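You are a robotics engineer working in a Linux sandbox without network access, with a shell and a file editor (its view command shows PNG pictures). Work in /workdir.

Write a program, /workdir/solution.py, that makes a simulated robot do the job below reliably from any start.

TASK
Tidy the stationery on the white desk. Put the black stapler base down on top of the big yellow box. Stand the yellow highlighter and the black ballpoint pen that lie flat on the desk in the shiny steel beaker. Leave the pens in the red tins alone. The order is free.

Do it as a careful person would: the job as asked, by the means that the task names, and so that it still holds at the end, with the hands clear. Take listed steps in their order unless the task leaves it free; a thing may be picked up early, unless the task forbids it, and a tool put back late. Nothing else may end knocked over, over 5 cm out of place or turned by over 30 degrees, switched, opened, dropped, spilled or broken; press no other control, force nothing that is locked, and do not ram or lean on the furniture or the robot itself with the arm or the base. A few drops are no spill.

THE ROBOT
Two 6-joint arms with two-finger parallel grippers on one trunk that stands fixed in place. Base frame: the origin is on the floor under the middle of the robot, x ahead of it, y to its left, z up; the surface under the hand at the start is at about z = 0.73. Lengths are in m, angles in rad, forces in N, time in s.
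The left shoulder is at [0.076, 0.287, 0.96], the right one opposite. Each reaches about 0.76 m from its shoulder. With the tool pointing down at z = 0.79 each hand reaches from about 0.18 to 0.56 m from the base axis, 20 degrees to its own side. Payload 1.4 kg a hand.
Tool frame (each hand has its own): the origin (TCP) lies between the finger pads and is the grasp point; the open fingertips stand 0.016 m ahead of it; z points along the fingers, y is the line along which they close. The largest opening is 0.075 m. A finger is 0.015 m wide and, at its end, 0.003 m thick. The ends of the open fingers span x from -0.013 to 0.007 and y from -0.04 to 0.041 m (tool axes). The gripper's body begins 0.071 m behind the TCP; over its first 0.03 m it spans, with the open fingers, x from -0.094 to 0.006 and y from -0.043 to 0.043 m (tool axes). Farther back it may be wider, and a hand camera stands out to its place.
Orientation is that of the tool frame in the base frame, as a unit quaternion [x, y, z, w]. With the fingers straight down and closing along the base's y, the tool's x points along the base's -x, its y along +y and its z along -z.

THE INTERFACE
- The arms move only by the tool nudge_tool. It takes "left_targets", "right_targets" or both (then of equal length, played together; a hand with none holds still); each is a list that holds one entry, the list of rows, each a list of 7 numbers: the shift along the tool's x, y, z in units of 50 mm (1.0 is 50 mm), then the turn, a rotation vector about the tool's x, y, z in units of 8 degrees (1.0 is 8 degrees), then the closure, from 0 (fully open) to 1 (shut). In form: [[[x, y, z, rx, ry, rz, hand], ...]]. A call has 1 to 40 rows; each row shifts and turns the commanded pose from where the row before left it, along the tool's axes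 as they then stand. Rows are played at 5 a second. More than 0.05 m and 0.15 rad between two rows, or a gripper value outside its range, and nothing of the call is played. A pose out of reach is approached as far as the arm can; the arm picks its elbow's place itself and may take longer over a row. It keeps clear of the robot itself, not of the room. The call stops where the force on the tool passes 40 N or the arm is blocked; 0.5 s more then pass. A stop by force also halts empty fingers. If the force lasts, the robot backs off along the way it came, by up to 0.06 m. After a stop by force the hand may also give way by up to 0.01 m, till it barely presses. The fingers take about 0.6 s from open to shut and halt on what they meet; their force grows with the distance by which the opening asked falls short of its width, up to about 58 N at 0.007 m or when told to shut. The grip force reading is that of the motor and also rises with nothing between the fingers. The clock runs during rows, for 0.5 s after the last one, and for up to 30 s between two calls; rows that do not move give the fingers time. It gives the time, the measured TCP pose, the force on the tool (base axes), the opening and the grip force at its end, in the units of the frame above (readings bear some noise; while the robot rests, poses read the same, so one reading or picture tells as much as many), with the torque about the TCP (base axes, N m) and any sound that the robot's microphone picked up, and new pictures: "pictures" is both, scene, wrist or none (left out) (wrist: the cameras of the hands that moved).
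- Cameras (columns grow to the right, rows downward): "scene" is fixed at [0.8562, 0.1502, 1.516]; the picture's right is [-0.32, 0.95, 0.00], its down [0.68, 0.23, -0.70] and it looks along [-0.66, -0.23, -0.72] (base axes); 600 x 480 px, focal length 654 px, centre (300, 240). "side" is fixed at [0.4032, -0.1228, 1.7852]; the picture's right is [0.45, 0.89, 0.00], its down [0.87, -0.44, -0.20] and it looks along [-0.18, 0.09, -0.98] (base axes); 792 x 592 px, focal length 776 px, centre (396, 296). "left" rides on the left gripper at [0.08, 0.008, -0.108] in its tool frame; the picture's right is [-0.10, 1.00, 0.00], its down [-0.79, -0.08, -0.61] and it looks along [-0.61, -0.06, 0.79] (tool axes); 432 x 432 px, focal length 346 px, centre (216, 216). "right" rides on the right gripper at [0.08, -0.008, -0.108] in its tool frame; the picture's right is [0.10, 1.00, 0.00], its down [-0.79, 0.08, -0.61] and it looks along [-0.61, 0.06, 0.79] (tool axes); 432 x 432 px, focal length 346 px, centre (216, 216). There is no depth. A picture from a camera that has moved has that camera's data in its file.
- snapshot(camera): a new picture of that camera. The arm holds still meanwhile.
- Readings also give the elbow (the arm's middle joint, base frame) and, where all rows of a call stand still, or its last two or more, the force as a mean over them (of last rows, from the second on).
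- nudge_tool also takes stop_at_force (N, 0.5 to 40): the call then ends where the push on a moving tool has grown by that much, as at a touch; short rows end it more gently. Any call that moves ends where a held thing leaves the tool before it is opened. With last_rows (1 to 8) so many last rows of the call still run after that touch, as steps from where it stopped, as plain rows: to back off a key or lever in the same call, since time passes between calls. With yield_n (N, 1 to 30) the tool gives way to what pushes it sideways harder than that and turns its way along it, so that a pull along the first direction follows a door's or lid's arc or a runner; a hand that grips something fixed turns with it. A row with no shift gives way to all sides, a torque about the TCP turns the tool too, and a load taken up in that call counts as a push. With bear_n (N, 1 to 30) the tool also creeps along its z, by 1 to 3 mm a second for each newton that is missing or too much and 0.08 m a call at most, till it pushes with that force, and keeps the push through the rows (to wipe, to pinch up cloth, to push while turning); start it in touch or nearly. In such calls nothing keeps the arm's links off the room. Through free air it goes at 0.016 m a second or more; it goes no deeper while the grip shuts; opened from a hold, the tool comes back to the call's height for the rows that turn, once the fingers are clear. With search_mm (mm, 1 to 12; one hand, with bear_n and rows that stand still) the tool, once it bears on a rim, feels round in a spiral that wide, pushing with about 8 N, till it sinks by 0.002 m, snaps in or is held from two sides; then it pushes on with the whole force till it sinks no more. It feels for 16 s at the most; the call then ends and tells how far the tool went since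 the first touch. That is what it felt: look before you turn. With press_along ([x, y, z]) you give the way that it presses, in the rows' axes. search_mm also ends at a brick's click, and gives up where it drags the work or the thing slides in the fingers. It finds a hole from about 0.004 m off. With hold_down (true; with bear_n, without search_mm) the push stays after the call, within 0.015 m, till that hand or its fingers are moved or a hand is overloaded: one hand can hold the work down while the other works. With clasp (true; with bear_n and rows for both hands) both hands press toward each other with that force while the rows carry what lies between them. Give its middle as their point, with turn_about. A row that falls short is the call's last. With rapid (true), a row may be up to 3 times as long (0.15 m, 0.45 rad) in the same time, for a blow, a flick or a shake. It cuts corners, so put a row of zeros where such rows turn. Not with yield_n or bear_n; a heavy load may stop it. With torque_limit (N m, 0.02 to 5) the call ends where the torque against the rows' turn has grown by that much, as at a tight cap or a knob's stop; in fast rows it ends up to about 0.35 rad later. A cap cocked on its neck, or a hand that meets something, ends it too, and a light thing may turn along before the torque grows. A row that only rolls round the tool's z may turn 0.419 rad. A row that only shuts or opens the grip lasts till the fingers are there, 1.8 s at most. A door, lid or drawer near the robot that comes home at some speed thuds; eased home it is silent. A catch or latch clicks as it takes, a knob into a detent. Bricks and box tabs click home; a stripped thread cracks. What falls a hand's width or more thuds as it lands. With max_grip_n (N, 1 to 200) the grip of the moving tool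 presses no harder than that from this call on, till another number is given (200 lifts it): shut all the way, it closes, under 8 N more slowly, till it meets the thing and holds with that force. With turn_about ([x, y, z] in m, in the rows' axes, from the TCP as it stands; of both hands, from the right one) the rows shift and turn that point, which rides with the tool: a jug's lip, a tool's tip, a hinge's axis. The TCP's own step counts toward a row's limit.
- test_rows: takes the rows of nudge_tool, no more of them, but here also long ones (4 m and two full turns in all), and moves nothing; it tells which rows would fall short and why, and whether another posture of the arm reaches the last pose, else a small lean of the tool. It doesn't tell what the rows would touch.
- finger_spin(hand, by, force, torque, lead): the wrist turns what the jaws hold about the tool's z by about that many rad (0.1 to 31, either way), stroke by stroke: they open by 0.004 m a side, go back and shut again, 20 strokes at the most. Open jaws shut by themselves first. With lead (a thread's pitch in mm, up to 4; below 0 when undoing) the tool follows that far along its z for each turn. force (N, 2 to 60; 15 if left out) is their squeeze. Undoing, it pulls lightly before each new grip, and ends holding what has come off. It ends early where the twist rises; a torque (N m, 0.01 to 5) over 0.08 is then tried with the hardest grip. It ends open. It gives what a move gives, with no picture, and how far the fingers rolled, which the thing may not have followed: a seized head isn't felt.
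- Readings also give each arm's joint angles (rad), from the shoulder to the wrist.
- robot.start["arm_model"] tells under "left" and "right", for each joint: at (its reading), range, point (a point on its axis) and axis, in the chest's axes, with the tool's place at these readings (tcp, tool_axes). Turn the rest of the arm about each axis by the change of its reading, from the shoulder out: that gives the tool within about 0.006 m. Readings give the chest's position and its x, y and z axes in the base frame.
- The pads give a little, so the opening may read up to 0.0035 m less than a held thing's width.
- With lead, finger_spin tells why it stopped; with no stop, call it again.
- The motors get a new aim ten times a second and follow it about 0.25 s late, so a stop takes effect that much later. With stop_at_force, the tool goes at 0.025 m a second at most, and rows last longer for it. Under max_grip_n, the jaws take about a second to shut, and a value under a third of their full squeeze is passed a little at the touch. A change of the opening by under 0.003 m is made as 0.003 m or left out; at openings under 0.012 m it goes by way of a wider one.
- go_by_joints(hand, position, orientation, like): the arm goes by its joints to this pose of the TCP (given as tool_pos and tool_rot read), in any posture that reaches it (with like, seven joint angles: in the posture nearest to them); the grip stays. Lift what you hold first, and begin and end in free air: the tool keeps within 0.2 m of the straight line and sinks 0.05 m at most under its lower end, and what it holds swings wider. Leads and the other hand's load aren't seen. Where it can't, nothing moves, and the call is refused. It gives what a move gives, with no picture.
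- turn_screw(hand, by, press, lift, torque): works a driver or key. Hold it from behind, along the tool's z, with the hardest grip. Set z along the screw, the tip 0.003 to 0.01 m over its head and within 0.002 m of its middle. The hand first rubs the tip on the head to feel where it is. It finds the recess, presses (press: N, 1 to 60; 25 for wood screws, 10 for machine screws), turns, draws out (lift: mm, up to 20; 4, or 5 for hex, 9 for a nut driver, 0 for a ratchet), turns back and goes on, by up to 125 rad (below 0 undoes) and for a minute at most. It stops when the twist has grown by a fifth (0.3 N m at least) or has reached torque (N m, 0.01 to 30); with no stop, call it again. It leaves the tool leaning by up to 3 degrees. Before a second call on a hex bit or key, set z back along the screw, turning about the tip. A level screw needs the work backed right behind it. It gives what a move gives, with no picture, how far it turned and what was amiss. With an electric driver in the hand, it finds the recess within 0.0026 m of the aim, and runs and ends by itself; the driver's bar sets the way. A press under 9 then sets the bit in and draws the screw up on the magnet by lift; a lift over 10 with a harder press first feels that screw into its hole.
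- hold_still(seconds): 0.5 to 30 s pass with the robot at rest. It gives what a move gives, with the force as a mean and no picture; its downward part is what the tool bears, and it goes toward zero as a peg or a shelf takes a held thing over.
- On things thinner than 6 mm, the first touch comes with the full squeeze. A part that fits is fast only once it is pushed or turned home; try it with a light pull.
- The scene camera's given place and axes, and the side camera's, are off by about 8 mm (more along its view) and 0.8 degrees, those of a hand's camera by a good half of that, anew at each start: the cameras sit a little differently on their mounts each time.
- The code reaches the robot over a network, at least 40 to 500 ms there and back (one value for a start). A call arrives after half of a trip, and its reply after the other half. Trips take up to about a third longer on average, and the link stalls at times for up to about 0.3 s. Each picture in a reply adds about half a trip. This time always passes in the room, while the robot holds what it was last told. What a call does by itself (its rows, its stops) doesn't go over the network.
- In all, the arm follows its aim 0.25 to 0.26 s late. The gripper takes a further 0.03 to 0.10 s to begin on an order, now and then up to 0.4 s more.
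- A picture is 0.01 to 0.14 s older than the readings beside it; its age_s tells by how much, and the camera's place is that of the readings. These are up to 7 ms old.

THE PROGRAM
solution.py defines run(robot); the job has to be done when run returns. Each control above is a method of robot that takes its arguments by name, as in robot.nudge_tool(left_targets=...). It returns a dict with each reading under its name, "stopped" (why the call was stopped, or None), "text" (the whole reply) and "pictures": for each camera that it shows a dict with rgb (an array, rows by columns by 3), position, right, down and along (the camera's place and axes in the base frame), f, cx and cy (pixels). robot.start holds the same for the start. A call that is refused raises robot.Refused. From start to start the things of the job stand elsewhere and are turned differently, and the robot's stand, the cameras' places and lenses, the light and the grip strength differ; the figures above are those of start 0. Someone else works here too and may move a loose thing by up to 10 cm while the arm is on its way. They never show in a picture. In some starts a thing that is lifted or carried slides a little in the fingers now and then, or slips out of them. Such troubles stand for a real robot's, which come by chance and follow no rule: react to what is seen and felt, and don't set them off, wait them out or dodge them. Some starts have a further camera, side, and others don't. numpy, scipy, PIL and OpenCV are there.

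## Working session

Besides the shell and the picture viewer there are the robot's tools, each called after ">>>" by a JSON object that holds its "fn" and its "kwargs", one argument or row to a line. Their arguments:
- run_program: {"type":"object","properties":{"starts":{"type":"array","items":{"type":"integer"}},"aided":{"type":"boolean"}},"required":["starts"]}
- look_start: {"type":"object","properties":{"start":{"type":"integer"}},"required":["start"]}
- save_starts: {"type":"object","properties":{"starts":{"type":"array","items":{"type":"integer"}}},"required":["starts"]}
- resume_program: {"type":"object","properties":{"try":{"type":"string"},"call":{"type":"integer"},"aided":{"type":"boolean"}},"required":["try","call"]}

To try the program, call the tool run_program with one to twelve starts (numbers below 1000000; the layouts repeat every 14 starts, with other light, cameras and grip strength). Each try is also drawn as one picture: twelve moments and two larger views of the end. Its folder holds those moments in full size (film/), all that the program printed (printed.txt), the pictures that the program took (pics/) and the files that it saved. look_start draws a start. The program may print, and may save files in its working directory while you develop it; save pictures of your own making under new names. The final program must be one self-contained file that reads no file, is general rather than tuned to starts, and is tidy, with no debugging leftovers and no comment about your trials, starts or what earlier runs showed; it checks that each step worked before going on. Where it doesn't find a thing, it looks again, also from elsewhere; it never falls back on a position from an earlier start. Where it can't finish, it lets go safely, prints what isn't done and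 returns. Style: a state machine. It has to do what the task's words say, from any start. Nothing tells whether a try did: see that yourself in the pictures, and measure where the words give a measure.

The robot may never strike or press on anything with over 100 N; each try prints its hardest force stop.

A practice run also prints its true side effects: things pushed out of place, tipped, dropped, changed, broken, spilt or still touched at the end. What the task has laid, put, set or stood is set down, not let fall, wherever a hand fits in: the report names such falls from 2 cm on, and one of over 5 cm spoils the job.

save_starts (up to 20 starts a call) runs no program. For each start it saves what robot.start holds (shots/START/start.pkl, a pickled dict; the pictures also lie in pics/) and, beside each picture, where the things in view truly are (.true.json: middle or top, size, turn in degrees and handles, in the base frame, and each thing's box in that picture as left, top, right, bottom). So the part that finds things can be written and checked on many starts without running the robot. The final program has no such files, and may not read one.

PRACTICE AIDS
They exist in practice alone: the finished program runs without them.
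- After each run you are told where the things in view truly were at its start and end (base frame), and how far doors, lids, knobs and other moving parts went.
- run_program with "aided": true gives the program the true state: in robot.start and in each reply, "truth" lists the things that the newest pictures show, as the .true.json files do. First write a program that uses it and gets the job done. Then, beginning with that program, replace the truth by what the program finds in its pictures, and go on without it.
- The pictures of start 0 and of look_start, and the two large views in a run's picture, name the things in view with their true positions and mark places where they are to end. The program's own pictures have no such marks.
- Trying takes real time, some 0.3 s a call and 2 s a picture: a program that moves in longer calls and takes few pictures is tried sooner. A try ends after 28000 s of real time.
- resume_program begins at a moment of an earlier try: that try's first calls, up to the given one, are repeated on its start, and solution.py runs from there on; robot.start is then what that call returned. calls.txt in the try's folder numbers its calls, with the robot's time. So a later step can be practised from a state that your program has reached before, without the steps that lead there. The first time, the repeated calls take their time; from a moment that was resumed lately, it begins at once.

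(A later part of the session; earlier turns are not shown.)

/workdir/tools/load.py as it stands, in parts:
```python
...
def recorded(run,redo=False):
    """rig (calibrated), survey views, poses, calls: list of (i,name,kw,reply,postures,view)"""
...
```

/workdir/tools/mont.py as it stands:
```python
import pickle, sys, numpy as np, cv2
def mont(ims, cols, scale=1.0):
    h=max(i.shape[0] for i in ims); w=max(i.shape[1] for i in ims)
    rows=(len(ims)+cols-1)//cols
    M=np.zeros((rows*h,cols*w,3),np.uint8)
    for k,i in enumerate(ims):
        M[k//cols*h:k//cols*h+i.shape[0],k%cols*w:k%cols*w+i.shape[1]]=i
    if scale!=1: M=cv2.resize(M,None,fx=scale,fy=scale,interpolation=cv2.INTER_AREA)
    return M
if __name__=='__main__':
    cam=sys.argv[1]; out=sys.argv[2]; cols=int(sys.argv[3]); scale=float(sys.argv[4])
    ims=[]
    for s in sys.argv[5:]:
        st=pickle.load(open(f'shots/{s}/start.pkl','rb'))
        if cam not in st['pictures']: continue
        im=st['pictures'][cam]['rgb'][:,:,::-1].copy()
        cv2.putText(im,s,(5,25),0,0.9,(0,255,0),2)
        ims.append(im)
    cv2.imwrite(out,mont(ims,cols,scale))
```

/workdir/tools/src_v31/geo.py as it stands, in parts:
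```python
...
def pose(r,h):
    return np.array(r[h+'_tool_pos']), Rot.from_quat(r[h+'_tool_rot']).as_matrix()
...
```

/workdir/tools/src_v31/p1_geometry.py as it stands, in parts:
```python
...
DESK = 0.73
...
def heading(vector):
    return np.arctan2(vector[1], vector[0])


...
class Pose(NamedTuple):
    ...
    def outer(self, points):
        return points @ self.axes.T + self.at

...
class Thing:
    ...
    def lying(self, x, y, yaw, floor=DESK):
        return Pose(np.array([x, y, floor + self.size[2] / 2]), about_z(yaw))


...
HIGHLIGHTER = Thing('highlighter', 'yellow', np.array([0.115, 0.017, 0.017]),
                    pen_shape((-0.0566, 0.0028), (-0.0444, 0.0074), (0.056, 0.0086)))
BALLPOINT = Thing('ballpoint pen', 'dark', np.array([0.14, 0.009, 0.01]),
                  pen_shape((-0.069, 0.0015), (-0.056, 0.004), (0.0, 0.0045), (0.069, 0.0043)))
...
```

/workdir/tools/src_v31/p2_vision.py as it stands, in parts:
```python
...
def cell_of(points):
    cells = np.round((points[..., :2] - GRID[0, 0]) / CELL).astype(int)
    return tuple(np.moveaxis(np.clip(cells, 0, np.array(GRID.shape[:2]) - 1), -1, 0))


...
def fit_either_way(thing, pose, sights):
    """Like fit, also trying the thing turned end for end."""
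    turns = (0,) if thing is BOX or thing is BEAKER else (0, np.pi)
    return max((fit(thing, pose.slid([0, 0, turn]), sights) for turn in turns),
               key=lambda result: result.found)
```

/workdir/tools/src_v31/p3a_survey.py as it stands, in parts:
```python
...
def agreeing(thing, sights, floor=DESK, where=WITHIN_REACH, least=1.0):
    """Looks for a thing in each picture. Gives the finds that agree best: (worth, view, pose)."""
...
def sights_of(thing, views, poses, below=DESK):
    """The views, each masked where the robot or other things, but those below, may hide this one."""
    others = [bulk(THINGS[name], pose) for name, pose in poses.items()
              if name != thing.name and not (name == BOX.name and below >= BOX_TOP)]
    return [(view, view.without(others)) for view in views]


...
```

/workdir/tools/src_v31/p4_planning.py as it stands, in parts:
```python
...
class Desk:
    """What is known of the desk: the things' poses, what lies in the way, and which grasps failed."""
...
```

>>> {"fn": "run_program", "kwargs": {
  "starts": [0,1,2,3,4,5,7,8,11,12]
}}

```text
start 0: the program ran to its end; ended at 122 s after 90 calls; force stops 0; side effects: none; picture: runs/032_start0/film.png
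truly, at the start (base frame, m): stapler middle [0.267, 0.055, 0.746], turned 68.0 degrees; photo paper box middle [0.361, 0.226, 0.755], turned -1.0 degrees; highlighter middle [0.36, -0.322, 0.739], turned -72.0 degrees; steel beaker middle [0.433, -0.055, 0.785], turned -66.0 degrees; ballpoint pen middle [0.434, 0.087, 0.735], turned 71.0 degrees; stapler arm middle [0.268, 0.056, 0.771], turned to -0.0 degrees (shut 0.0, open 9.0); keyboard ctrl key middle [0.534, 0.128, 0.743], slid to -0.0 (shut 0.0, open 0.003); keyboard fn key middle [0.535, 0.099, 0.743], slid to -0.0 (shut 0.0, open 0.003); keyboard alt key middle [0.536, 0.07, 0.743], slid to -0.0 (shut 0.0, open 0.003); keyboard right key middle [0.542, -0.126, 0.743], slid to -0.0 (shut 0.0, open 0.003); keyboard left key middle [0.541, -0.088, 0.743], slid to -0.0 (shut 0.0, open 0.003); keyboard shift key middle [0.555, 0.119, 0.743], slid to -0.0 (shut 0.0, open 0.003); keyboard y key middle [0.556, 0.085, 0.743], slid to -0.0 (shut 0.0, open 0.003); keyboard space key middle [0.538, -0.006, 0.743], slid to -0.0 (shut 0.0, open 0.003); keyboard x key middle [0.557, 0.066, 0.743], slid to -0.0 (shut 0.0, open 0.003); keyboard down key middle [0.563, -0.126, 0.743], slid to -0.0 (shut 0.0, open 0.003)
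truly, at the end (base frame, m): stapler middle [0.267, 0.055, 0.746], turned 68.0 degrees; photo paper box middle [0.361, 0.226, 0.755], turned -1.0 degrees; highlighter middle [0.36, -0.322, 0.739], turned -72.0 degrees; steel beaker middle [0.433, -0.055, 0.785], turned -66.0 degrees; ballpoint pen middle [0.427, -0.072, 0.802], turned 81.0 degrees; document folder middle [0.4, -0.548, 0.747], turned -88.0 degrees; document folder middle [0.4, -0.548, 0.74], turned -90.0 degrees; document folder middle [0.4, -0.548, 0.733], turned -91.0 degrees; sticky note pad middle [0.5, -0.55, 0.755], turned -65.0 degrees
truly, parts that move: stapler arm turns from 0 (shut) to 9 (open) degrees: -0 at the start, -0 to -0 on the way, -0 at the end; keyboard ctrl key slides from 0 (shut) to 3 (open) mm: -0 at the start, -0 to -0 on the way, -0 at the end; keyboard fn key slides from 0 (shut) to 3 (open) mm: -0 at the start, -0 to -0 on the way, -0 at the end; keyboard alt key slides from 0 (shut) to 3 (open) mm: -0 at the start, -0 to -0 on the way, -0 at the end; keyboard right key slides from 0 (shut) to 3 (open) mm: -0 at the start, -0 to -0 on the way, -0 at the end; keyboard left key slides from 0 (shut) to 3 (open) mm: -0 at the start, -0 to -0 on the way, -0 at the end; keyboard shift key slides from 0 (shut) to 3 (open) mm: -0 at the start, -0 to -0 on the way, -0 at the end; keyboard y key slides from 0 (shut) to 3 (open) mm: -0 at the start, -0 to -0 on the way, -0 at the end

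start 1: the program ran to its end; ended at 152 s after 102 calls; force stops 0; side effects: none; picture: runs/032_start1/film.png
truly, at the start (base frame, m): stapler middle [0.329, 0.046, 0.746], turned -53.0 degrees; photo paper box middle [0.378, 0.226, 0.755], turned -121.0 degrees; highlighter middle [0.396, -0.266, 0.739], turned -36.0 degrees; steel beaker middle [0.488, -0.092, 0.785], turned -35.0 degrees; ballpoint pen middle [0.575, 0.305, 0.735], turned 3.0 degrees; stapler arm middle [0.33, 0.045, 0.771], turned to -0.0 degrees (shut 0.0, open 9.0); keyboard ctrl key middle [0.583, 0.128, 0.743], slid to -0.0 (shut 0.0, open 0.003); keyboard fn key middle [0.584, 0.099, 0.743], slid to -0.0 (shut 0.0, open 0.003); keyboard alt key middle [0.586, 0.07, 0.743], slid to -0.0 (shut 0.0, open 0.003); keyboard shift key middle [0.605, 0.119, 0.743], slid to -0.0 (shut 0.0, open 0.003); keyboard y key middle [0.606, 0.086, 0.743], slid to -0.0 (shut 0.0, open 0.003); keyboard x key middle [0.607, 0.066, 0.743], slid to -0.0 (shut 0.0, open 0.003); keyboard c key middle [0.607, 0.047, 0.743], slid to -0.0 (shut 0.0, open 0.003); keyboard space key middle [0.588, -0.006, 0.743], slid to -0.0 (shut 0.0, open 0.003); keyboard caps key middle [0.626, 0.125, 0.743], slid to -0.0 (shut 0.0, open 0.003); keyboard v key middle [0.608, 0.028, 0.743], slid to -0.0 (shut 0.0, open 0.003)
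truly, at the end (base frame, m): stapler middle [0.329, 0.046, 0.746], turned -53.0 degrees; photo paper box middle [0.378, 0.226, 0.755], turned -121.0 degrees; highlighter middle [0.396, -0.266, 0.739], turned -36.0 degrees; steel beaker middle [0.488, -0.092, 0.785], turned -35.0 degrees; ballpoint pen middle [0.564, 0.052, 0.748], turned -21.0 degrees; document folder middle [0.45, -0.548, 0.747], turned -88.0 degrees; document folder middle [0.45, -0.548, 0.74], turned -89.0 degrees; document folder middle [0.45, -0.548, 0.733], turned -91.0 degrees; thick envelope middle [0.4, 0.765, 0.744], turned -93.0 degrees; sticky note pad middle [0.55, -0.55, 0.755], turned -65.0 degrees; notebook middle [0.39, 0.788, 0.736], turned -90.0 degrees
truly, parts that move: stapler arm turns from 0 (shut) to 9 (open) degrees: -0 at the start, -0 to -0 on the way, -0 at the end; keyboard ctrl key slides from 0 (shut) to 3 (open) mm: -0 at the start, -0 to -0 on the way, -0 at the end; keyboard fn key slides from 0 (shut) to 3 (open) mm: -0 at the start, -0 to -0 on the way, -0 at the end; keyboard alt key slides from 0 (shut) to 3 (open) mm: -0 at the start, -0 to -0 on the way, -0 at the end; keyboard shift key slides from 0 (shut) to 3 (open) mm: -0 at the start, -0 to -0 on the way, -0 at the end; keyboard y key slides from 0 (shut) to 3 (open) mm: -0 at the start, -0 to -0 on the way, -0 at the end; keyboard x key slides from 0 (shut) to 3 (open) mm: -0 at the start, -0 to -0 on the way, -0 at the end; keyboard c key slides from 0 (shut) to 3 (open) mm: -0 at the start, -0 to -0 on the way, -0 at the end

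start 2: the program ran to its end; ended at 60 s after 36 calls; force stops 0; side effects: none; picture: runs/032_start2/film.png
truly, at the start (base frame, m): stapler middle [0.522, 0.042, 0.746], turned -86.0 degrees; photo paper box middle [0.46, 0.27, 0.755], turned -32.0 degrees; highlighter middle [0.382, -0.228, 0.739], turned -58.0 degrees; steel beaker middle [0.508, -0.117, 0.785], turned 60.0 degrees; ballpoint pen middle [0.582, 0.141, 0.735], turned -95.0 degrees; stapler arm middle [0.522, 0.04, 0.771], turned to -0.0 degrees (shut 0.0, open 9.0)
truly, at the end (base frame, m): stapler middle [0.522, 0.042, 0.746], turned -86.0 degrees; photo paper box middle [0.46, 0.27, 0.755], turned -32.0 degrees; highlighter middle [0.382, -0.228, 0.739], turned -58.0 degrees; steel beaker middle [0.508, -0.117, 0.785], turned 60.0 degrees; ballpoint pen middle [0.582, 0.141, 0.735], turned -95.0 degrees; document folder middle [0.5, -0.548, 0.747], turned -88.0 degrees; document folder middle [0.5, -0.548, 0.74], turned -90.0 degrees; document folder middle [0.5, -0.548, 0.733], turned -91.0 degrees; thick envelope middle [0.45, 0.765, 0.744], turned -93.0 degrees
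truly, parts that move: stapler arm turns from 0 (shut) to 9 (open) degrees: -0 at the start, -0 to -0 on the way, -0 at the end; keyboard ctrl key slides from 0 (shut) to 3 (open) mm: -0 at the start, -0 to -0 on the way, -0 at the end; keyboard fn key slides from 0 (shut) to 3 (open) mm: -0 at the start, -0 to -0 on the way, -0 at the end; keyboard shift key slides from 0 (shut) to 3 (open) mm: -0 at the start, -0 to -0 on the way, -0 at the end; keyboard caps key slides from 0 (shut) to 3 (open) mm: -0 at the start, -0 to -0 on the way, -0 at the end; keyboard alt key slides from 0 (shut) to 3 (open) mm: -0 at the start, -0 to -0 on the way, -0 at the end; keyboard y key slides from 0 (shut) to 3 (open) mm: -0 at the start, -0 to -0 on the way, -0 at the end; keyboard tab key slides from 0 (shut) to 3 (open) mm: -0 at the start, -0 to -0 on the way, -0 at the end

start 3: the program ran to its end; ended at 159 s after 88 calls; force stops 0; side effects: none; picture: runs/032_start3/film.png
truly, at the start (base frame, m): stapler middle [0.381, 0.132, 0.746], turned 106.0 degrees; photo paper box middle [0.38, 0.31, 0.755], turned 158.0 degrees; highlighter middle [0.428, -0.22, 0.739], turned 44.0 degrees; steel beaker middle [0.496, -0.048, 0.785], turned -92.0 degrees; ballpoint pen middle [0.607, 0.25, 0.735], turned 115.0 degrees; computer mouse middle [0.59, -0.29, 0.749], turned -10.0 degrees; stapler arm middle [0.381, 0.133, 0.771], turned to -0.0 degrees (shut 0.0, open 9.0); document folder middle [0.45, -0.548, 0.747], turned -88.0 degrees; document folder middle [0.45, -0.548, 0.74], turned -89.0 degrees; document folder middle [0.45, -0.548, 0.733], turned -91.0 degrees; keyboard right key middle [0.592, -0.126, 0.743], slid to -0.0 (shut 0.0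, open 0.003); keyboard down key middle [0.613, -0.125, 0.743], slid to -0.0 (shut 0.0, open 0.003); keyboard left key middle [0.591, -0.088, 0.743], slid to -0.0 (shut 0.0, open 0.003); sticky note pad middle [0.55, -0.55, 0.755], turned -65.0 degrees; keyboard up key middle [0.612, -0.087, 0.743], slid to -0.0 (shut 0.0, open 0.003); enter key middle [0.645, -0.124, 0.743], slid to -0.0 (shut 0.0, open 0.003)
truly, at the end (base frame, m): stapler middle [0.381, 0.132, 0.746], turned 106.0 degrees; photo paper box middle [0.38, 0.31, 0.755], turned 158.0 degrees; highlighter middle [0.502, -0.059, 0.792], turned 150.0 degrees; steel beaker middle [0.496, -0.048, 0.785], turned -92.0 degrees; ballpoint pen middle [0.607, 0.25, 0.735], turned 115.0 degrees; document folder middle [0.45, -0.548, 0.747], turned -88.0 degrees; document folder middle [0.45, -0.548, 0.74], turned -89.0 degrees; document folder middle [0.45, -0.548, 0.733], turned -91.0 degrees; thick envelope middle [0.4, 0.765, 0.744], turned -93.0 degrees; sticky note pad middle [0.55, -0.55, 0.755], turned -65.0 degrees; notebook middle [0.39, 0.788, 0.736], turned -90.0 degrees
truly, parts that move: stapler arm turns from 0 (shut) to 9 (open) degrees: -0 at the start, -0 to -0 on the way, -0 at the end; keyboard right key slides from 0 (shut) to 3 (open) mm: -0 at the start, -0 to -0 on the way, -0 at the end; keyboard down key slides from 0 (shut) to 3 (open) mm: -0 at the start, -0 to -0 on the way, -0 at the end; keyboard left key slides from 0 (shut) to 3 (open) mm: -0 at the start, -0 to -0 on the way, -0 at the end; keyboard up key slides from 0 (shut) to 3 (open) mm: -0 at the start, -0 to -0 on the way, -0 at the end; enter key slides from 0 (shut) to 3 (open) mm: -0 at the start, -0 to -0 on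 the way, -0 at the end; keyboard ctrl key slides from 0 (shut) to 3 (open) mm: -0 at the start, -0 to -0 on the way, -0 at the end; keyboard shift key slides from 0 (shut) to 3 (open) mm: -0 at the start, -0 to -0 on the way, -0 at the end

start 4: the program ran to its end; ended at 194 s after 102 calls; force stops 0; side effects: none; picture: runs/032_start4/film.png
truly, at the start (base frame, m): stapler middle [0.321, 0.123, 0.746], turned 141.0 degrees; photo paper box middle [0.303, 0.31, 0.755], turned 107.0 degrees; highlighter middle [0.298, -0.256, 0.739], turned 166.0 degrees; steel beaker middle [0.414, -0.131, 0.785], turned -177.0 degrees; ballpoint pen middle [0.558, 0.281, 0.735], turned -19.0 degrees; computer mouse middle [0.54, -0.24, 0.749], turned -10.0 degrees; document folder middle [0.4, -0.498, 0.747], turned -88.0 degrees; document folder middle [0.4, -0.498, 0.74], turned -89.0 degrees; document folder middle [0.4, -0.498, 0.733], turned -91.0 degrees; sticky note pad middle [0.5, -0.5, 0.755], turned -65.0 degrees; stapler arm middle [0.32, 0.124, 0.771], turned to -0.0 degrees (shut 0.0, open 9.0); lid middle [0.68, -0.335, 0.833], turned -90.0 degrees; keyboard right key middle [0.542, -0.076, 0.743], slid to -0.0 (shut 0.0, open 0.003); glue bottle middle [0.68, -0.335, 0.784], turned -90.0 degrees; keyboard down key middle [0.563, -0.075, 0.743], slid to -0.0 (shut 0.0, open 0.003); pencil middle [0.699, -0.378, 0.819], turned 94.0 degrees
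truly, at the end (base frame, m): stapler middle [0.321, 0.123, 0.746], turned 141.0 degrees; photo paper box middle [0.303, 0.31, 0.755], turned 107.0 degrees; highlighter middle [0.298, -0.256, 0.739], turned 166.0 degrees; steel beaker middle [0.414, -0.131, 0.785], turned -177.0 degrees; ballpoint pen middle [0.247, 0.063, 0.735], turned -64.0 degrees; document folder middle [0.4, -0.498, 0.747], turned -88.0 degrees; document folder middle [0.4, -0.498, 0.74], turned -89.0 degrees; document folder middle [0.4, -0.498, 0.733], turned -91.0 degrees; sticky note pad middle [0.5, -0.5, 0.755], turned -65.0 degrees; thick envelope middle [0.35, 0.815, 0.744], turned -93.0 degrees; notebook middle [0.34, 0.838, 0.736], turned -90.0 degrees; stapler arm middle [0.32, 0.124, 0.771], turned to -0.0 degrees (shut 0.0, open 9.0)
truly, parts that move: stapler arm turns from 0 (shut) to 9 (open) degrees: -0 at the start, -0 to -0 on the way, -0 at the end; keyboard right key slides from 0 (shut) to 3 (open) mm: -0 at the start, -0 to -0 on the way, -0 at the end; keyboard down key slides from 0 (shut) to 3 (open) mm: -0 at the start, -0 to -0 on the way, -0 at the end; keyboard left key slides from 0 (shut) to 3 (open) mm: -0 at the start, -0 to -0 on the way, -0 at the end; keyboard ctrl key slides from 0 (shut) to 3 (open) mm: -0 at the start, -0 to -0 on the way, -0 at the end; keyboard shift key slides from 0 (shut) to 3 (open) mm: -0 at the start, -0 to -0 on the way, -0 at the end; keyboard fn key slides from 0 (shut) to 3 (open) mm: -0 at the start, -0 to -0 on the way, -0 at the end; keyboard caps key slides from 0 (shut) to 3 (open) mm: -0 at the start, -0 to -0 on the way, -0 at the end

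start 5: the program ran to its end; ended at 161 s after 102 calls; force stops 0; side effects: none; picture: runs/032_start5/film.png
truly, at the start (base frame, m): stapler middle [0.313, 0.046, 0.746], turned 34.0 degrees; photo paper box middle [0.311, 0.275, 0.755], turned 173.0 degrees; highlighter middle [0.408, -0.151, 0.739], turned 60.0 degrees; steel beaker middle [0.452, -0.035, 0.785], turned 108.0 degrees; ballpoint pen middle [0.475, 0.228, 0.735], turned -107.0 degrees; computer mouse middle [0.54, -0.24, 0.749], turned -10.0 degrees; document folder middle [0.4, -0.498, 0.747], turned -88.0 degrees; document folder middle [0.4, -0.498, 0.74], turned -89.0 degrees; document folder middle [0.4, -0.498, 0.733], turned -91.0 degrees; sticky note pad middle [0.5, -0.5, 0.755], turned -65.0 degrees; lid middle [0.68, -0.335, 0.833], turned -90.0 degrees; stapler arm middle [0.314, 0.047, 0.771], turned to -0.0 degrees (shut 0.0, open 9.0); keyboard right key middle [0.542, -0.076, 0.743], slid to -0.0 (shut 0.0, open 0.003); glue bottle middle [0.68, -0.335, 0.784], turned -90.0 degrees; keyboard down key middle [0.563, -0.075, 0.743], slid to -0.0 (shut 0.0, open 0.003); pencil middle [0.699, -0.378, 0.819], turned 94.0 degrees
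truly, at the end (base frame, m): stapler middle [0.313, 0.046, 0.746], turned 34.0 degrees; photo paper box middle [0.311, 0.275, 0.755], turned 173.0 degrees; highlighter middle [0.408, -0.151, 0.739], turned 60.0 degrees; steel beaker middle [0.452, -0.035, 0.785], turned 108.0 degrees; ballpoint pen middle [0.538, 0.052, 0.75], turned -21.0 degrees; document folder middle [0.4, -0.498, 0.747], turned -88.0 degrees; document folder middle [0.4, -0.498, 0.74], turned -89.0 degrees; document folder middle [0.4, -0.498, 0.733], turned -91.0 degrees; sticky note pad middle [0.5, -0.5, 0.755], turned -65.0 degrees; thick envelope middle [0.35, 0.815, 0.744], turned -93.0 degrees
truly, parts that move: stapler arm turns from 0 (shut) to 9 (open) degrees: -0 at the start, -0 to -0 on the way, -0 at the end; keyboard right key slides from 0 (shut) to 3 (open) mm: -0 at the start, -0 to -0 on the way, -0 at the end; keyboard down key slides from 0 (shut) to 3 (open) mm: -0 at the start, -0 to -0 on the way, -0 at the end; keyboard left key slides from 0 (shut) to 3 (open) mm: -0 at the start, -0 to -0 on the way, -0 at the end; keyboard ctrl key slides from 0 (shut) to 3 (open) mm: -0 at the start, -0 to -0 on the way, -0 at the end; keyboard shift key slides from 0 (shut) to 3 (open) mm: -0 at the start, -0 to -0 on the way, -0 at the end; keyboard fn key slides from 0 (shut) to 3 (open) mm: -0 at the start, -0 to -0 on the way, -0 at the end; keyboard caps key slides from 0 (shut) to 3 (open) mm: -0 at the start, -0 to -0 on the way, -0 at the end

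start 7: the program ran to its end; ended at 159 s after 102 calls; force stops 0; side effects: none; picture: runs/032_start7/film.png
truly, at the start (base frame, m): stapler middle [0.308, -0.041, 0.746], turned -180.0 degrees; photo paper box middle [0.309, 0.314, 0.755], turned 12.0 degrees; highlighter middle [0.42, -0.24, 0.739], turned -150.0 degrees; steel beaker middle [0.444, -0.04, 0.785], turned -11.0 degrees; ballpoint pen middle [0.457, 0.241, 0.735], turned -75.0 degrees; computer mouse middle [0.54, -0.24, 0.749], turned -10.0 degrees; document folder middle [0.4, -0.498, 0.747], turned -88.0 degrees; document folder middle [0.4, -0.498, 0.74], turned -89.0 degrees; document folder middle [0.4, -0.498, 0.733], turned -91.0 degrees; sticky note pad middle [0.5, -0.5, 0.755], turned -65.0 degrees; lid middle [0.68, -0.335, 0.833], turned -90.0 degrees; stapler arm middle [0.307, -0.041, 0.771], turned to -0.0 degrees (shut 0.0, open 9.0); keyboard right key middle [0.542, -0.076, 0.743], slid to -0.0 (shut 0.0, open 0.003); glue bottle middle [0.68, -0.335, 0.784], turned -90.0 degrees; keyboard down key middle [0.563, -0.075, 0.743], slid to -0.0 (shut 0.0, open 0.003); pencil middle [0.699, -0.378, 0.819], turned 94.0 degrees
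truly, at the end (base frame, m): stapler middle [0.308, -0.041, 0.746], turned -180.0 degrees; photo paper box middle [0.309, 0.314, 0.755], turned 12.0 degrees; highlighter middle [0.49, 0.072, 0.748], turned 175.0 degrees; steel beaker middle [0.42, -0.125, 0.785], turned -13.0 degrees; ballpoint pen middle [0.457, 0.241, 0.735], turned -75.0 degrees; document folder middle [0.4, -0.498, 0.747], turned -88.0 degrees; document folder middle [0.4, -0.498, 0.74], turned -89.0 degrees; document folder middle [0.4, -0.498, 0.733], turned -91.0 degrees; sticky note pad middle [0.5, -0.5, 0.755], turned -65.0 degrees; thick envelope middle [0.35, 0.815, 0.744], turned -93.0 degrees; notebook middle [0.34, 0.838, 0.736], turned -90.0 degrees
truly, parts that move: stapler arm turns from 0 (shut) to 9 (open) degrees: -0 at the start, -0 to -0 on the way, -0 at the end; keyboard right key slides from 0 (shut) to 3 (open) mm: -0 at the start, -0 to -0 on the way, -0 at the end; keyboard down key slides from 0 (shut) to 3 (open) mm: -0 at the start, -0 to -0 on the way, -0 at the end; keyboard ctrl key slides from 0 (shut) to 3 (open) mm: -0 at the start, -0 to -0 on the way, -0 at the end; keyboard shift key slides from 0 (shut) to 3 (open) mm: -0 at the start, -0 to -0 on the way, -0 at the end; keyboard fn key slides from 0 (shut) to 3 (open) mm: -0 at the start, -0 to -0 on the way, -0 at the end; keyboard caps key slides from 0 (shut) to 3 (open) mm: -0 at the start, -0 to -0 on the way, -0 at the end; keyboard y key slides from 0 (shut) to 3 (open) mm: -0 at the start, -0 to -0 on the way, -0 at the end

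start 8: the program ran to its end; ended at 160 s after 101 calls; force stops 0; side effects: none; picture: runs/032_start8/film.png
truly, at the start (base frame, m): stapler middle [0.305, 0.027, 0.746], turned -85.0 degrees; photo paper box middle [0.392, 0.31, 0.755], turned -104.0 degrees; highlighter middle [0.393, -0.232, 0.739], turned 171.0 degrees; steel beaker middle [0.486, 0.002, 0.785], turned -6.0 degrees; ballpoint pen middle [0.571, 0.345, 0.735], turned -74.0 degrees; computer mouse middle [0.59, -0.24, 0.749], turned -10.0 degrees; document folder middle [0.45, -0.498, 0.747], turned -88.0 degrees; document folder middle [0.45, -0.498, 0.74], turned -89.0 degrees; document folder middle [0.45, -0.498, 0.733], turned -91.0 degrees; sticky note pad middle [0.55, -0.5, 0.755], turned -65.0 degrees; keyboard right key middle [0.592, -0.076, 0.743], slid to -0.0 (shut 0.0, open 0.003); lid middle [0.73, -0.335, 0.833], turned -90.0 degrees; keyboard down key middle [0.613, -0.075, 0.743], slid to -0.0 (shut 0.0, open 0.003); stapler arm middle [0.305, 0.026, 0.771], turned to -0.0 degrees (shut 0.0, open 9.0); glue bottle middle [0.73, -0.335, 0.784], turned -90.0 degrees; keyboard left key middle [0.591, -0.038, 0.743], slid to -0.0 (shut 0.0, open 0.003)
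truly, at the end (base frame, m): stapler middle [0.305, 0.027, 0.746], turned -85.0 degrees; photo paper box middle [0.392, 0.31, 0.755], turned -104.0 degrees; highlighter middle [0.393, -0.232, 0.739], turned 171.0 degrees; steel beaker middle [0.486, 0.002, 0.785], turned -6.0 degrees; ballpoint pen middle [0.489, -0.015, 0.802], turned 92.0 degrees; document folder middle [0.45, -0.498, 0.747], turned -88.0 degrees; document folder middle [0.45, -0.498, 0.74], turned -89.0 degrees; document folder middle [0.45, -0.498, 0.733], turned -91.0 degrees; sticky note pad middle [0.55, -0.5, 0.755], turned -65.0 degrees
truly, parts that move: keyboard right key slides from 0 (shut) to 3 (open) mm: -0 at the start, -0 to -0 on the way, -0 at the end; keyboard down key slides from 0 (shut) to 3 (open) mm: -0 at the start, -0 to -0 on the way, -0 at the end; stapler arm turns from 0 (shut) to 9 (open) degrees: -0 at the start, -0 to -0 on the way, -0 at the end; keyboard left key slides from 0 (shut) to 3 (open) mm: -0 at the start, -0 to -0 on the way, -0 at the end; keyboard ctrl key slides from 0 (shut) to 3 (open) mm: -0 at the start, -0 to -0 on the way, -0 at the end; keyboard fn key slides from 0 (shut) to 3 (open) mm: -0 at the start, -0 to -0 on the way, -0 at the end; keyboard shift key slides from 0 (shut) to 3 (open) mm: -0 at the start, -0 to -0 on the way, -0 at the end; keyboard caps key slides from 0 (shut) to 3 (open) mm: -0 at the start, -0 to -0 on the way, -0 at the end

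start 11: the program ran to its end; ended at 154 s after 85 calls; force stops 0; side effects: none; picture: runs/032_start11/film.png
truly, at the start (base frame, m): stapler middle [0.325, -0.016, 0.746], turned -123.0 degrees; photo paper box middle [0.317, 0.296, 0.755], turned 155.0 degrees; highlighter middle [0.38, -0.21, 0.739], turned -173.0 degrees; steel beaker middle [0.442, -0.085, 0.785], turned 88.0 degrees; ballpoint pen middle [0.482, 0.227, 0.735], turned -98.0 degrees; computer mouse middle [0.54, -0.29, 0.749], turned -10.0 degrees; keyboard right key middle [0.542, -0.126, 0.743], slid to -0.0 (shut 0.0, open 0.003); keyboard down key middle [0.563, -0.125, 0.743], slid to -0.0 (shut 0.0, open 0.003); document folder middle [0.4, -0.548, 0.747], turned -88.0 degrees; document folder middle [0.4, -0.548, 0.74], turned -89.0 degrees; document folder middle [0.4, -0.548, 0.733], turned -91.0 degrees; keyboard left key middle [0.541, -0.088, 0.743], slid to -0.0 (shut 0.0, open 0.003); enter key middle [0.595, -0.124, 0.743], slid to -0.0 (shut 0.0, open 0.003); lid middle [0.68, -0.385, 0.833], turned -90.0 degrees; sticky note pad middle [0.5, -0.55, 0.755], turned -65.0 degrees; keyboard up key middle [0.562, -0.087, 0.743], slid to -0.0 (shut 0.0, open 0.003)
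truly, at the end (base frame, m): stapler middle [0.325, -0.016, 0.746], turned -123.0 degrees; photo paper box middle [0.317, 0.296, 0.755], turned 155.0 degrees; highlighter middle [0.437, -0.095, 0.792], turned 76.0 degrees; steel beaker middle [0.442, -0.085, 0.785], turned 88.0 degrees; ballpoint pen middle [0.482, 0.227, 0.735], turned -98.0 degrees; document folder middle [0.4, -0.548, 0.747], turned -88.0 degrees; document folder middle [0.4, -0.548, 0.74], turned -89.0 degrees; document folder middle [0.4, -0.548, 0.733], turned -91.0 degrees; sticky note pad middle [0.5, -0.55, 0.755], turned -65.0 degrees; thick envelope middle [0.35, 0.765, 0.744], turned -93.0 degrees; notebook middle [0.34, 0.788, 0.736], turned -90.0 degrees; headset middle [0.599, 0.548, 0.759], turned -82.0 degrees
truly, parts that move: keyboard right key slides from 0 (shut) to 3 (open) mm: -0 at the start, -0 to -0 on the way, -0 at the end; keyboard down key slides from 0 (shut) to 3 (open) mm: -0 at the start, -0 to -0 on the way, -0 at the end; keyboard left key slides from 0 (shut) to 3 (open) mm: -0 at the start, -0 to -0 on the way, -0 at the end; enter key slides from 0 (shut) to 3 (open) mm: -0 at the start, -0 to -0 on the way, -0 at the end; keyboard up key slides from 0 (shut) to 3 (open) mm: -0 at the start, -0 to -0 on the way, -0 at the end; keyboard ctrl key slides from 0 (shut) to 3 (open) mm: -0 at the start, -0 to -0 on the way, -0 at the end; keyboard shift key slides from 0 (shut) to 3 (open) mm: -0 at the start, -0 to -0 on the way, -0 at the end; keyboard fn key slides from 0 (shut) to 3 (open) mm: -0 at the start, -0 to -0 on the way, -0 at the end

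start 12: the program ran to its end; ended at 152 s after 102 calls; force stops 0; side effects: none; picture: runs/032_start12/film.png
truly, at the start (base frame, m): stapler middle [0.305, -0.008, 0.746], turned -2.0 degrees; photo paper box middle [0.351, 0.248, 0.755], turned 31.0 degrees; highlighter middle [0.422, -0.176, 0.739], turned -2.0 degrees; steel beaker middle [0.453, -0.032, 0.785], turned 178.0 degrees; ballpoint pen middle [0.523, 0.243, 0.735], turned -94.0 degrees; computer mouse middle [0.54, -0.29, 0.749], turned -10.0 degrees; keyboard right key middle [0.542, -0.126, 0.743], slid to -0.0 (shut 0.0, open 0.003); keyboard down key middle [0.563, -0.125, 0.743], slid to -0.0 (shut 0.0, open 0.003); document folder middle [0.4, -0.548, 0.747], turned -88.0 degrees; document folder middle [0.4, -0.548, 0.74], turned -89.0 degrees; document folder middle [0.4, -0.548, 0.733], turned -91.0 degrees; keyboard left key middle [0.541, -0.088, 0.743], slid to -0.0 (shut 0.0, open 0.003); enter key middle [0.595, -0.124, 0.743], slid to -0.0 (shut 0.0, open 0.003); keyboard up key middle [0.562, -0.087, 0.743], slid to -0.0 (shut 0.0, open 0.003); keyboard del key middle [0.583, -0.086, 0.743], slid to -0.0 (shut 0.0, open 0.003); glue bottle middle [0.68, -0.385, 0.784], turned -90.0 degrees
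truly, at the end (base frame, m): stapler middle [0.305, -0.008, 0.746], turned -2.0 degrees; photo paper box middle [0.351, 0.248, 0.755], turned 31.0 degrees; highlighter middle [0.422, -0.176, 0.739], turned -2.0 degrees; steel beaker middle [0.453, -0.032, 0.785], turned 178.0 degrees; ballpoint pen middle [0.49, 0.072, 0.745], turned 154.0 degrees; document folder middle [0.4, -0.548, 0.747], turned -88.0 degrees; document folder middle [0.4, -0.548, 0.74], turned -89.0 degrees; document folder middle [0.4, -0.548, 0.733], turned -91.0 degrees; sticky note pad middle [0.5, -0.55, 0.755], turned -65.0 degrees; headset middle [0.599, 0.548, 0.759], turned -82.0 degrees
truly, parts that move: keyboard right key slides from 0 (shut) to 3 (open) mm: -0 at the start, -0 to -0 on the way, -0 at the end; keyboard down key slides from 0 (shut) to 3 (open) mm: -0 at the start, -0 to -0 on the way, -0 at the end; keyboard left key slides from 0 (shut) to 3 (open) mm: -0 at the start, -0 to -0 on the way, -0 at the end; enter key slides from 0 (shut) to 3 (open) mm: -0 at the start, -0 to -0 on the way, -0 at the end; keyboard up key slides from 0 (shut) to 3 (open) mm: -0 at the start, -0 to -0 on the way, -0 at the end; keyboard del key slides from 0 (shut) to 3 (open) mm: -0 at the start, -0 to -0 on the way, -0 at the end; keyboard ctrl key slides from 0 (shut) to 3 (open) mm: -0 at the start, -0 to -0 on the way, -0 at the end; keyboard shift key slides from 0 (shut) to 3 (open) mm: -0 at the start, -0 to -0 on the way, -0 at the end
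```

```bash
cd /workdir && for s in 0 1 3 4 5 7 8 11 12; do echo "== $s"; awk '/^lay_down/{f=1} f' runs/032_start$s/dev.txt | grep -v sink | grep -E "^[a-zT]|ballpoint|highl" | grep -E "^(inspect|search|Trouble|choose|release|approach)|$( [ $((s%4)) = 3 ] && echo highl || echo ballp)" | cut -c1-90 | tr '\n' '|' | cut -c1-900; echo; done
```

```text
== 0

== 1
inspect 62|  locate ballpoint pen None|choose 64|  choose ballpoint pen left 8.6 open 0.034 [0.57 0.05 0.76]|search 64|inspect 100|  locate ballpoint pen None|  find_standing ballpoint pen None|choose 102|  choose ballpoint pen left 8.6 open 0.034 [0.57 0.05 0.76]|

== 3

== 4
inspect 62|  locate ballpoint pen None|choose 64|  choose ballpoint pen left 2.3 open 0.034 [0.3  0.09 0.8 ]|search 64|inspect 100|  locate ballpoint pen None|  find_standing ballpoint pen [ 0.397 -0.138  0.801]|choose 102|  choose ballpoint pen left 2.3 open 0.034 [0.3  0.09 0.8 ]|

== 5
inspect 62|  locate ballpoint pen None|choose 64|  choose ballpoint pen left 9.3 open 0.034 [0.53 0.05 0.76]|search 64|inspect 100|  locate ballpoint pen None|  find_standing ballpoint pen None|choose 102|  choose ballpoint pen left 9.3 open 0.034 [0.53 0.05 0.76]|

== 7
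inspect 62|  locate highlighter None|choose 64|  choose highlighter right 12.5 open 0.034 [0.49 0.08 0.76]|search 64|inspect 100|  locate highlighter None|  find_standing highlighter [ 0.431 -0.114  0.79 ]|choose 102|  choose highlighter right 12.5 open 0.034 [0.49 0.08 0.76]|

== 8
inspect 62|  locate ballpoint pen [0.503 0.315 0.735] up 1.00 2.00 0.96|choose 64|  choose ballpoint pen left 1.2 open 0.034 None|approach 64|  locate ballpoint pen [0.503 0.313 0.735] up 1.00 1.78 0.92|  locate ballpoint pen [0.503 0.313 0.735] up 1.00 1.49 0.90|  locate ballpoint pen [0.504 0.311 0.735] up 1.00 1.22 0.85|release 93|inspect 99|  locate ballpoint pen None|  find_standing ballpoint pen [ 0.488 -0.022  0.804]|choose 101|  choose ballpoint pen left 1.2 open 0.034 None|

== 11

== 12
inspect 62|  locate ballpoint pen None|choose 64|  choose ballpoint pen left 8.1 open 0.034 [0.49 0.07 0.76]|search 64|inspect 100|  locate ballpoint pen None|  find_standing ballpoint pen [ 0.455 -0.009  0.804]|choose 102|  choose ballpoint pen left 8.1 open 0.034 [0.49 0.07 0.76]|
```

```bash
cd /workdir && cat > tools/t_last.py <<'EOF'
import sys,glob,cv2,pickle,numpy as np
sys.path.insert(0,'tools')
from mont import mont
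ims=[]
for run in sys.argv[1:]:
    fs=sorted(glob.glob(f'runs/{run}/pics/*_scene.png'))
    im=cv2.imread(fs[-1])[130:430,100:420].copy()
    cv2.putText(im,run,(5,20),0,0.6,(0,255,0),2); ims.append(im)
cv2.imwrite('view/pm.png',mont(ims,3,1.3))
EOF
python tools/t_last.py 032_start1 032_start4 032_start5 032_start7 032_start12
```

```text
(no output)
```

View /workdir/view/pm.png

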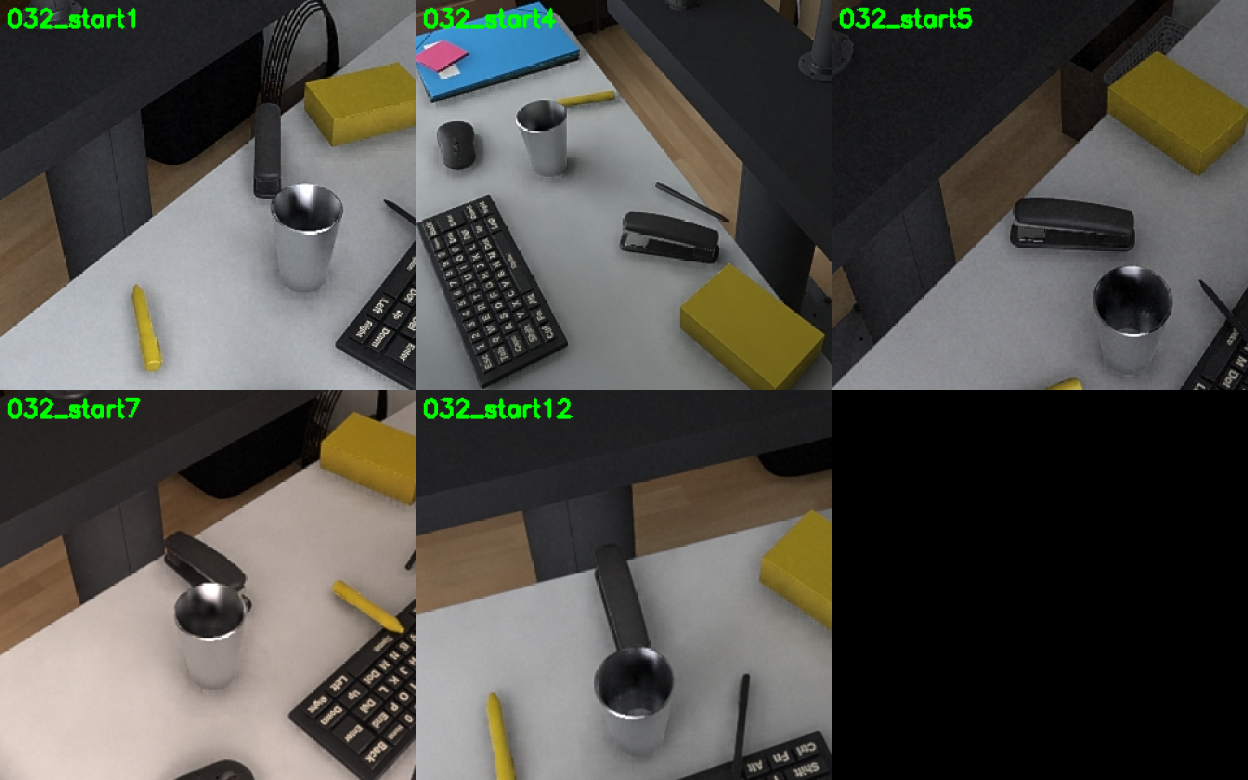

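```bash
cd /workdir && cat > tools/mk_prop.py <<'EOF'
exec(open('tools/load.py').read())
def case(run):
    st,rig,P,C,view,k=recorded(run)
    desk=Desk(P,[view(c) for c in C[:k+1] if c.cam])
    txt=open(f'runs/{run}/dev.txt').read()
    import re
    a=[int(x) for x in re.findall(r'^search (\d+)',txt,re.M)]
    b=[int(x) for x in re.findall(r'^choose (\d+)',txt,re.M)]
    a=a[0];b=min(x for x in b if x>a)
    return rig,desk,[view(c) for c in C[a:b] if c.cam]
TRUTH={'032_start1':(BALLPOINT,[0.564,0.052,0.748],-21),'032_start4':(BALLPOINT,[0.247,0.063,0.735],-64),'032_start5':(BALLPOINT,[0.538,0.052,0.75],-21),
'032_start7':(HIGHLIGHTER,[0.49,0.072,0.748],175),'032_start12':(BALLPOINT,[0.49,0.072,0.745],154)}
EOF
cat > tools/t_prop0.py <<'EOF'
exec(open('tools/mk_prop.py').read())
run='032_start4';pen,at,yaw=TRUTH[run]
rig,desk,views=case(run)
del desk.poses[pen.name]
true=pen.lying(*at[:2],np.radians(yaw))
print(len(views),desk.bare[cell_of(true.outer(pen.points))].mean(),desk.bare[cell_of(true.at)],desk.gap[cell_of(true.at)])
S=sights_of(pen,views,desk.poses)
r=fit_either_way(pen,true,S);print(r.pose.at,r.in_sight,r.quality,r.sure)
for w,v,p in agreeing(pen,S,DESK,desk.bare): print(round(w,2),v.name,p.at,np.degrees(heading(p.axes[:,0])).round())
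im=np.dstack([desk.bare*200,desk.bare*200,(desk.gap==0)*255]).astype(np.uint8)
im[cell_of(np.linspace(*true.outer(pen.ends),50))]=(0,255,0)
cv2.imwrite('view/a.png',cv2.resize(im,None,fx=1.5,fy=1.5))
EOF
python tools/t_prop0.py
```

```text
18 0.5 True 0.272
[0.248 0.066 0.735] 3.4305555555555554 0.8778930566640064 True
1.68 scene [0.25  0.067 0.735] -63.0
1.59 right [0.25  0.061 0.735] 117.0
1.47 side [0.248 0.066 0.735] -64.0
1.32 left [0.27  0.028 0.735] 117.0
```

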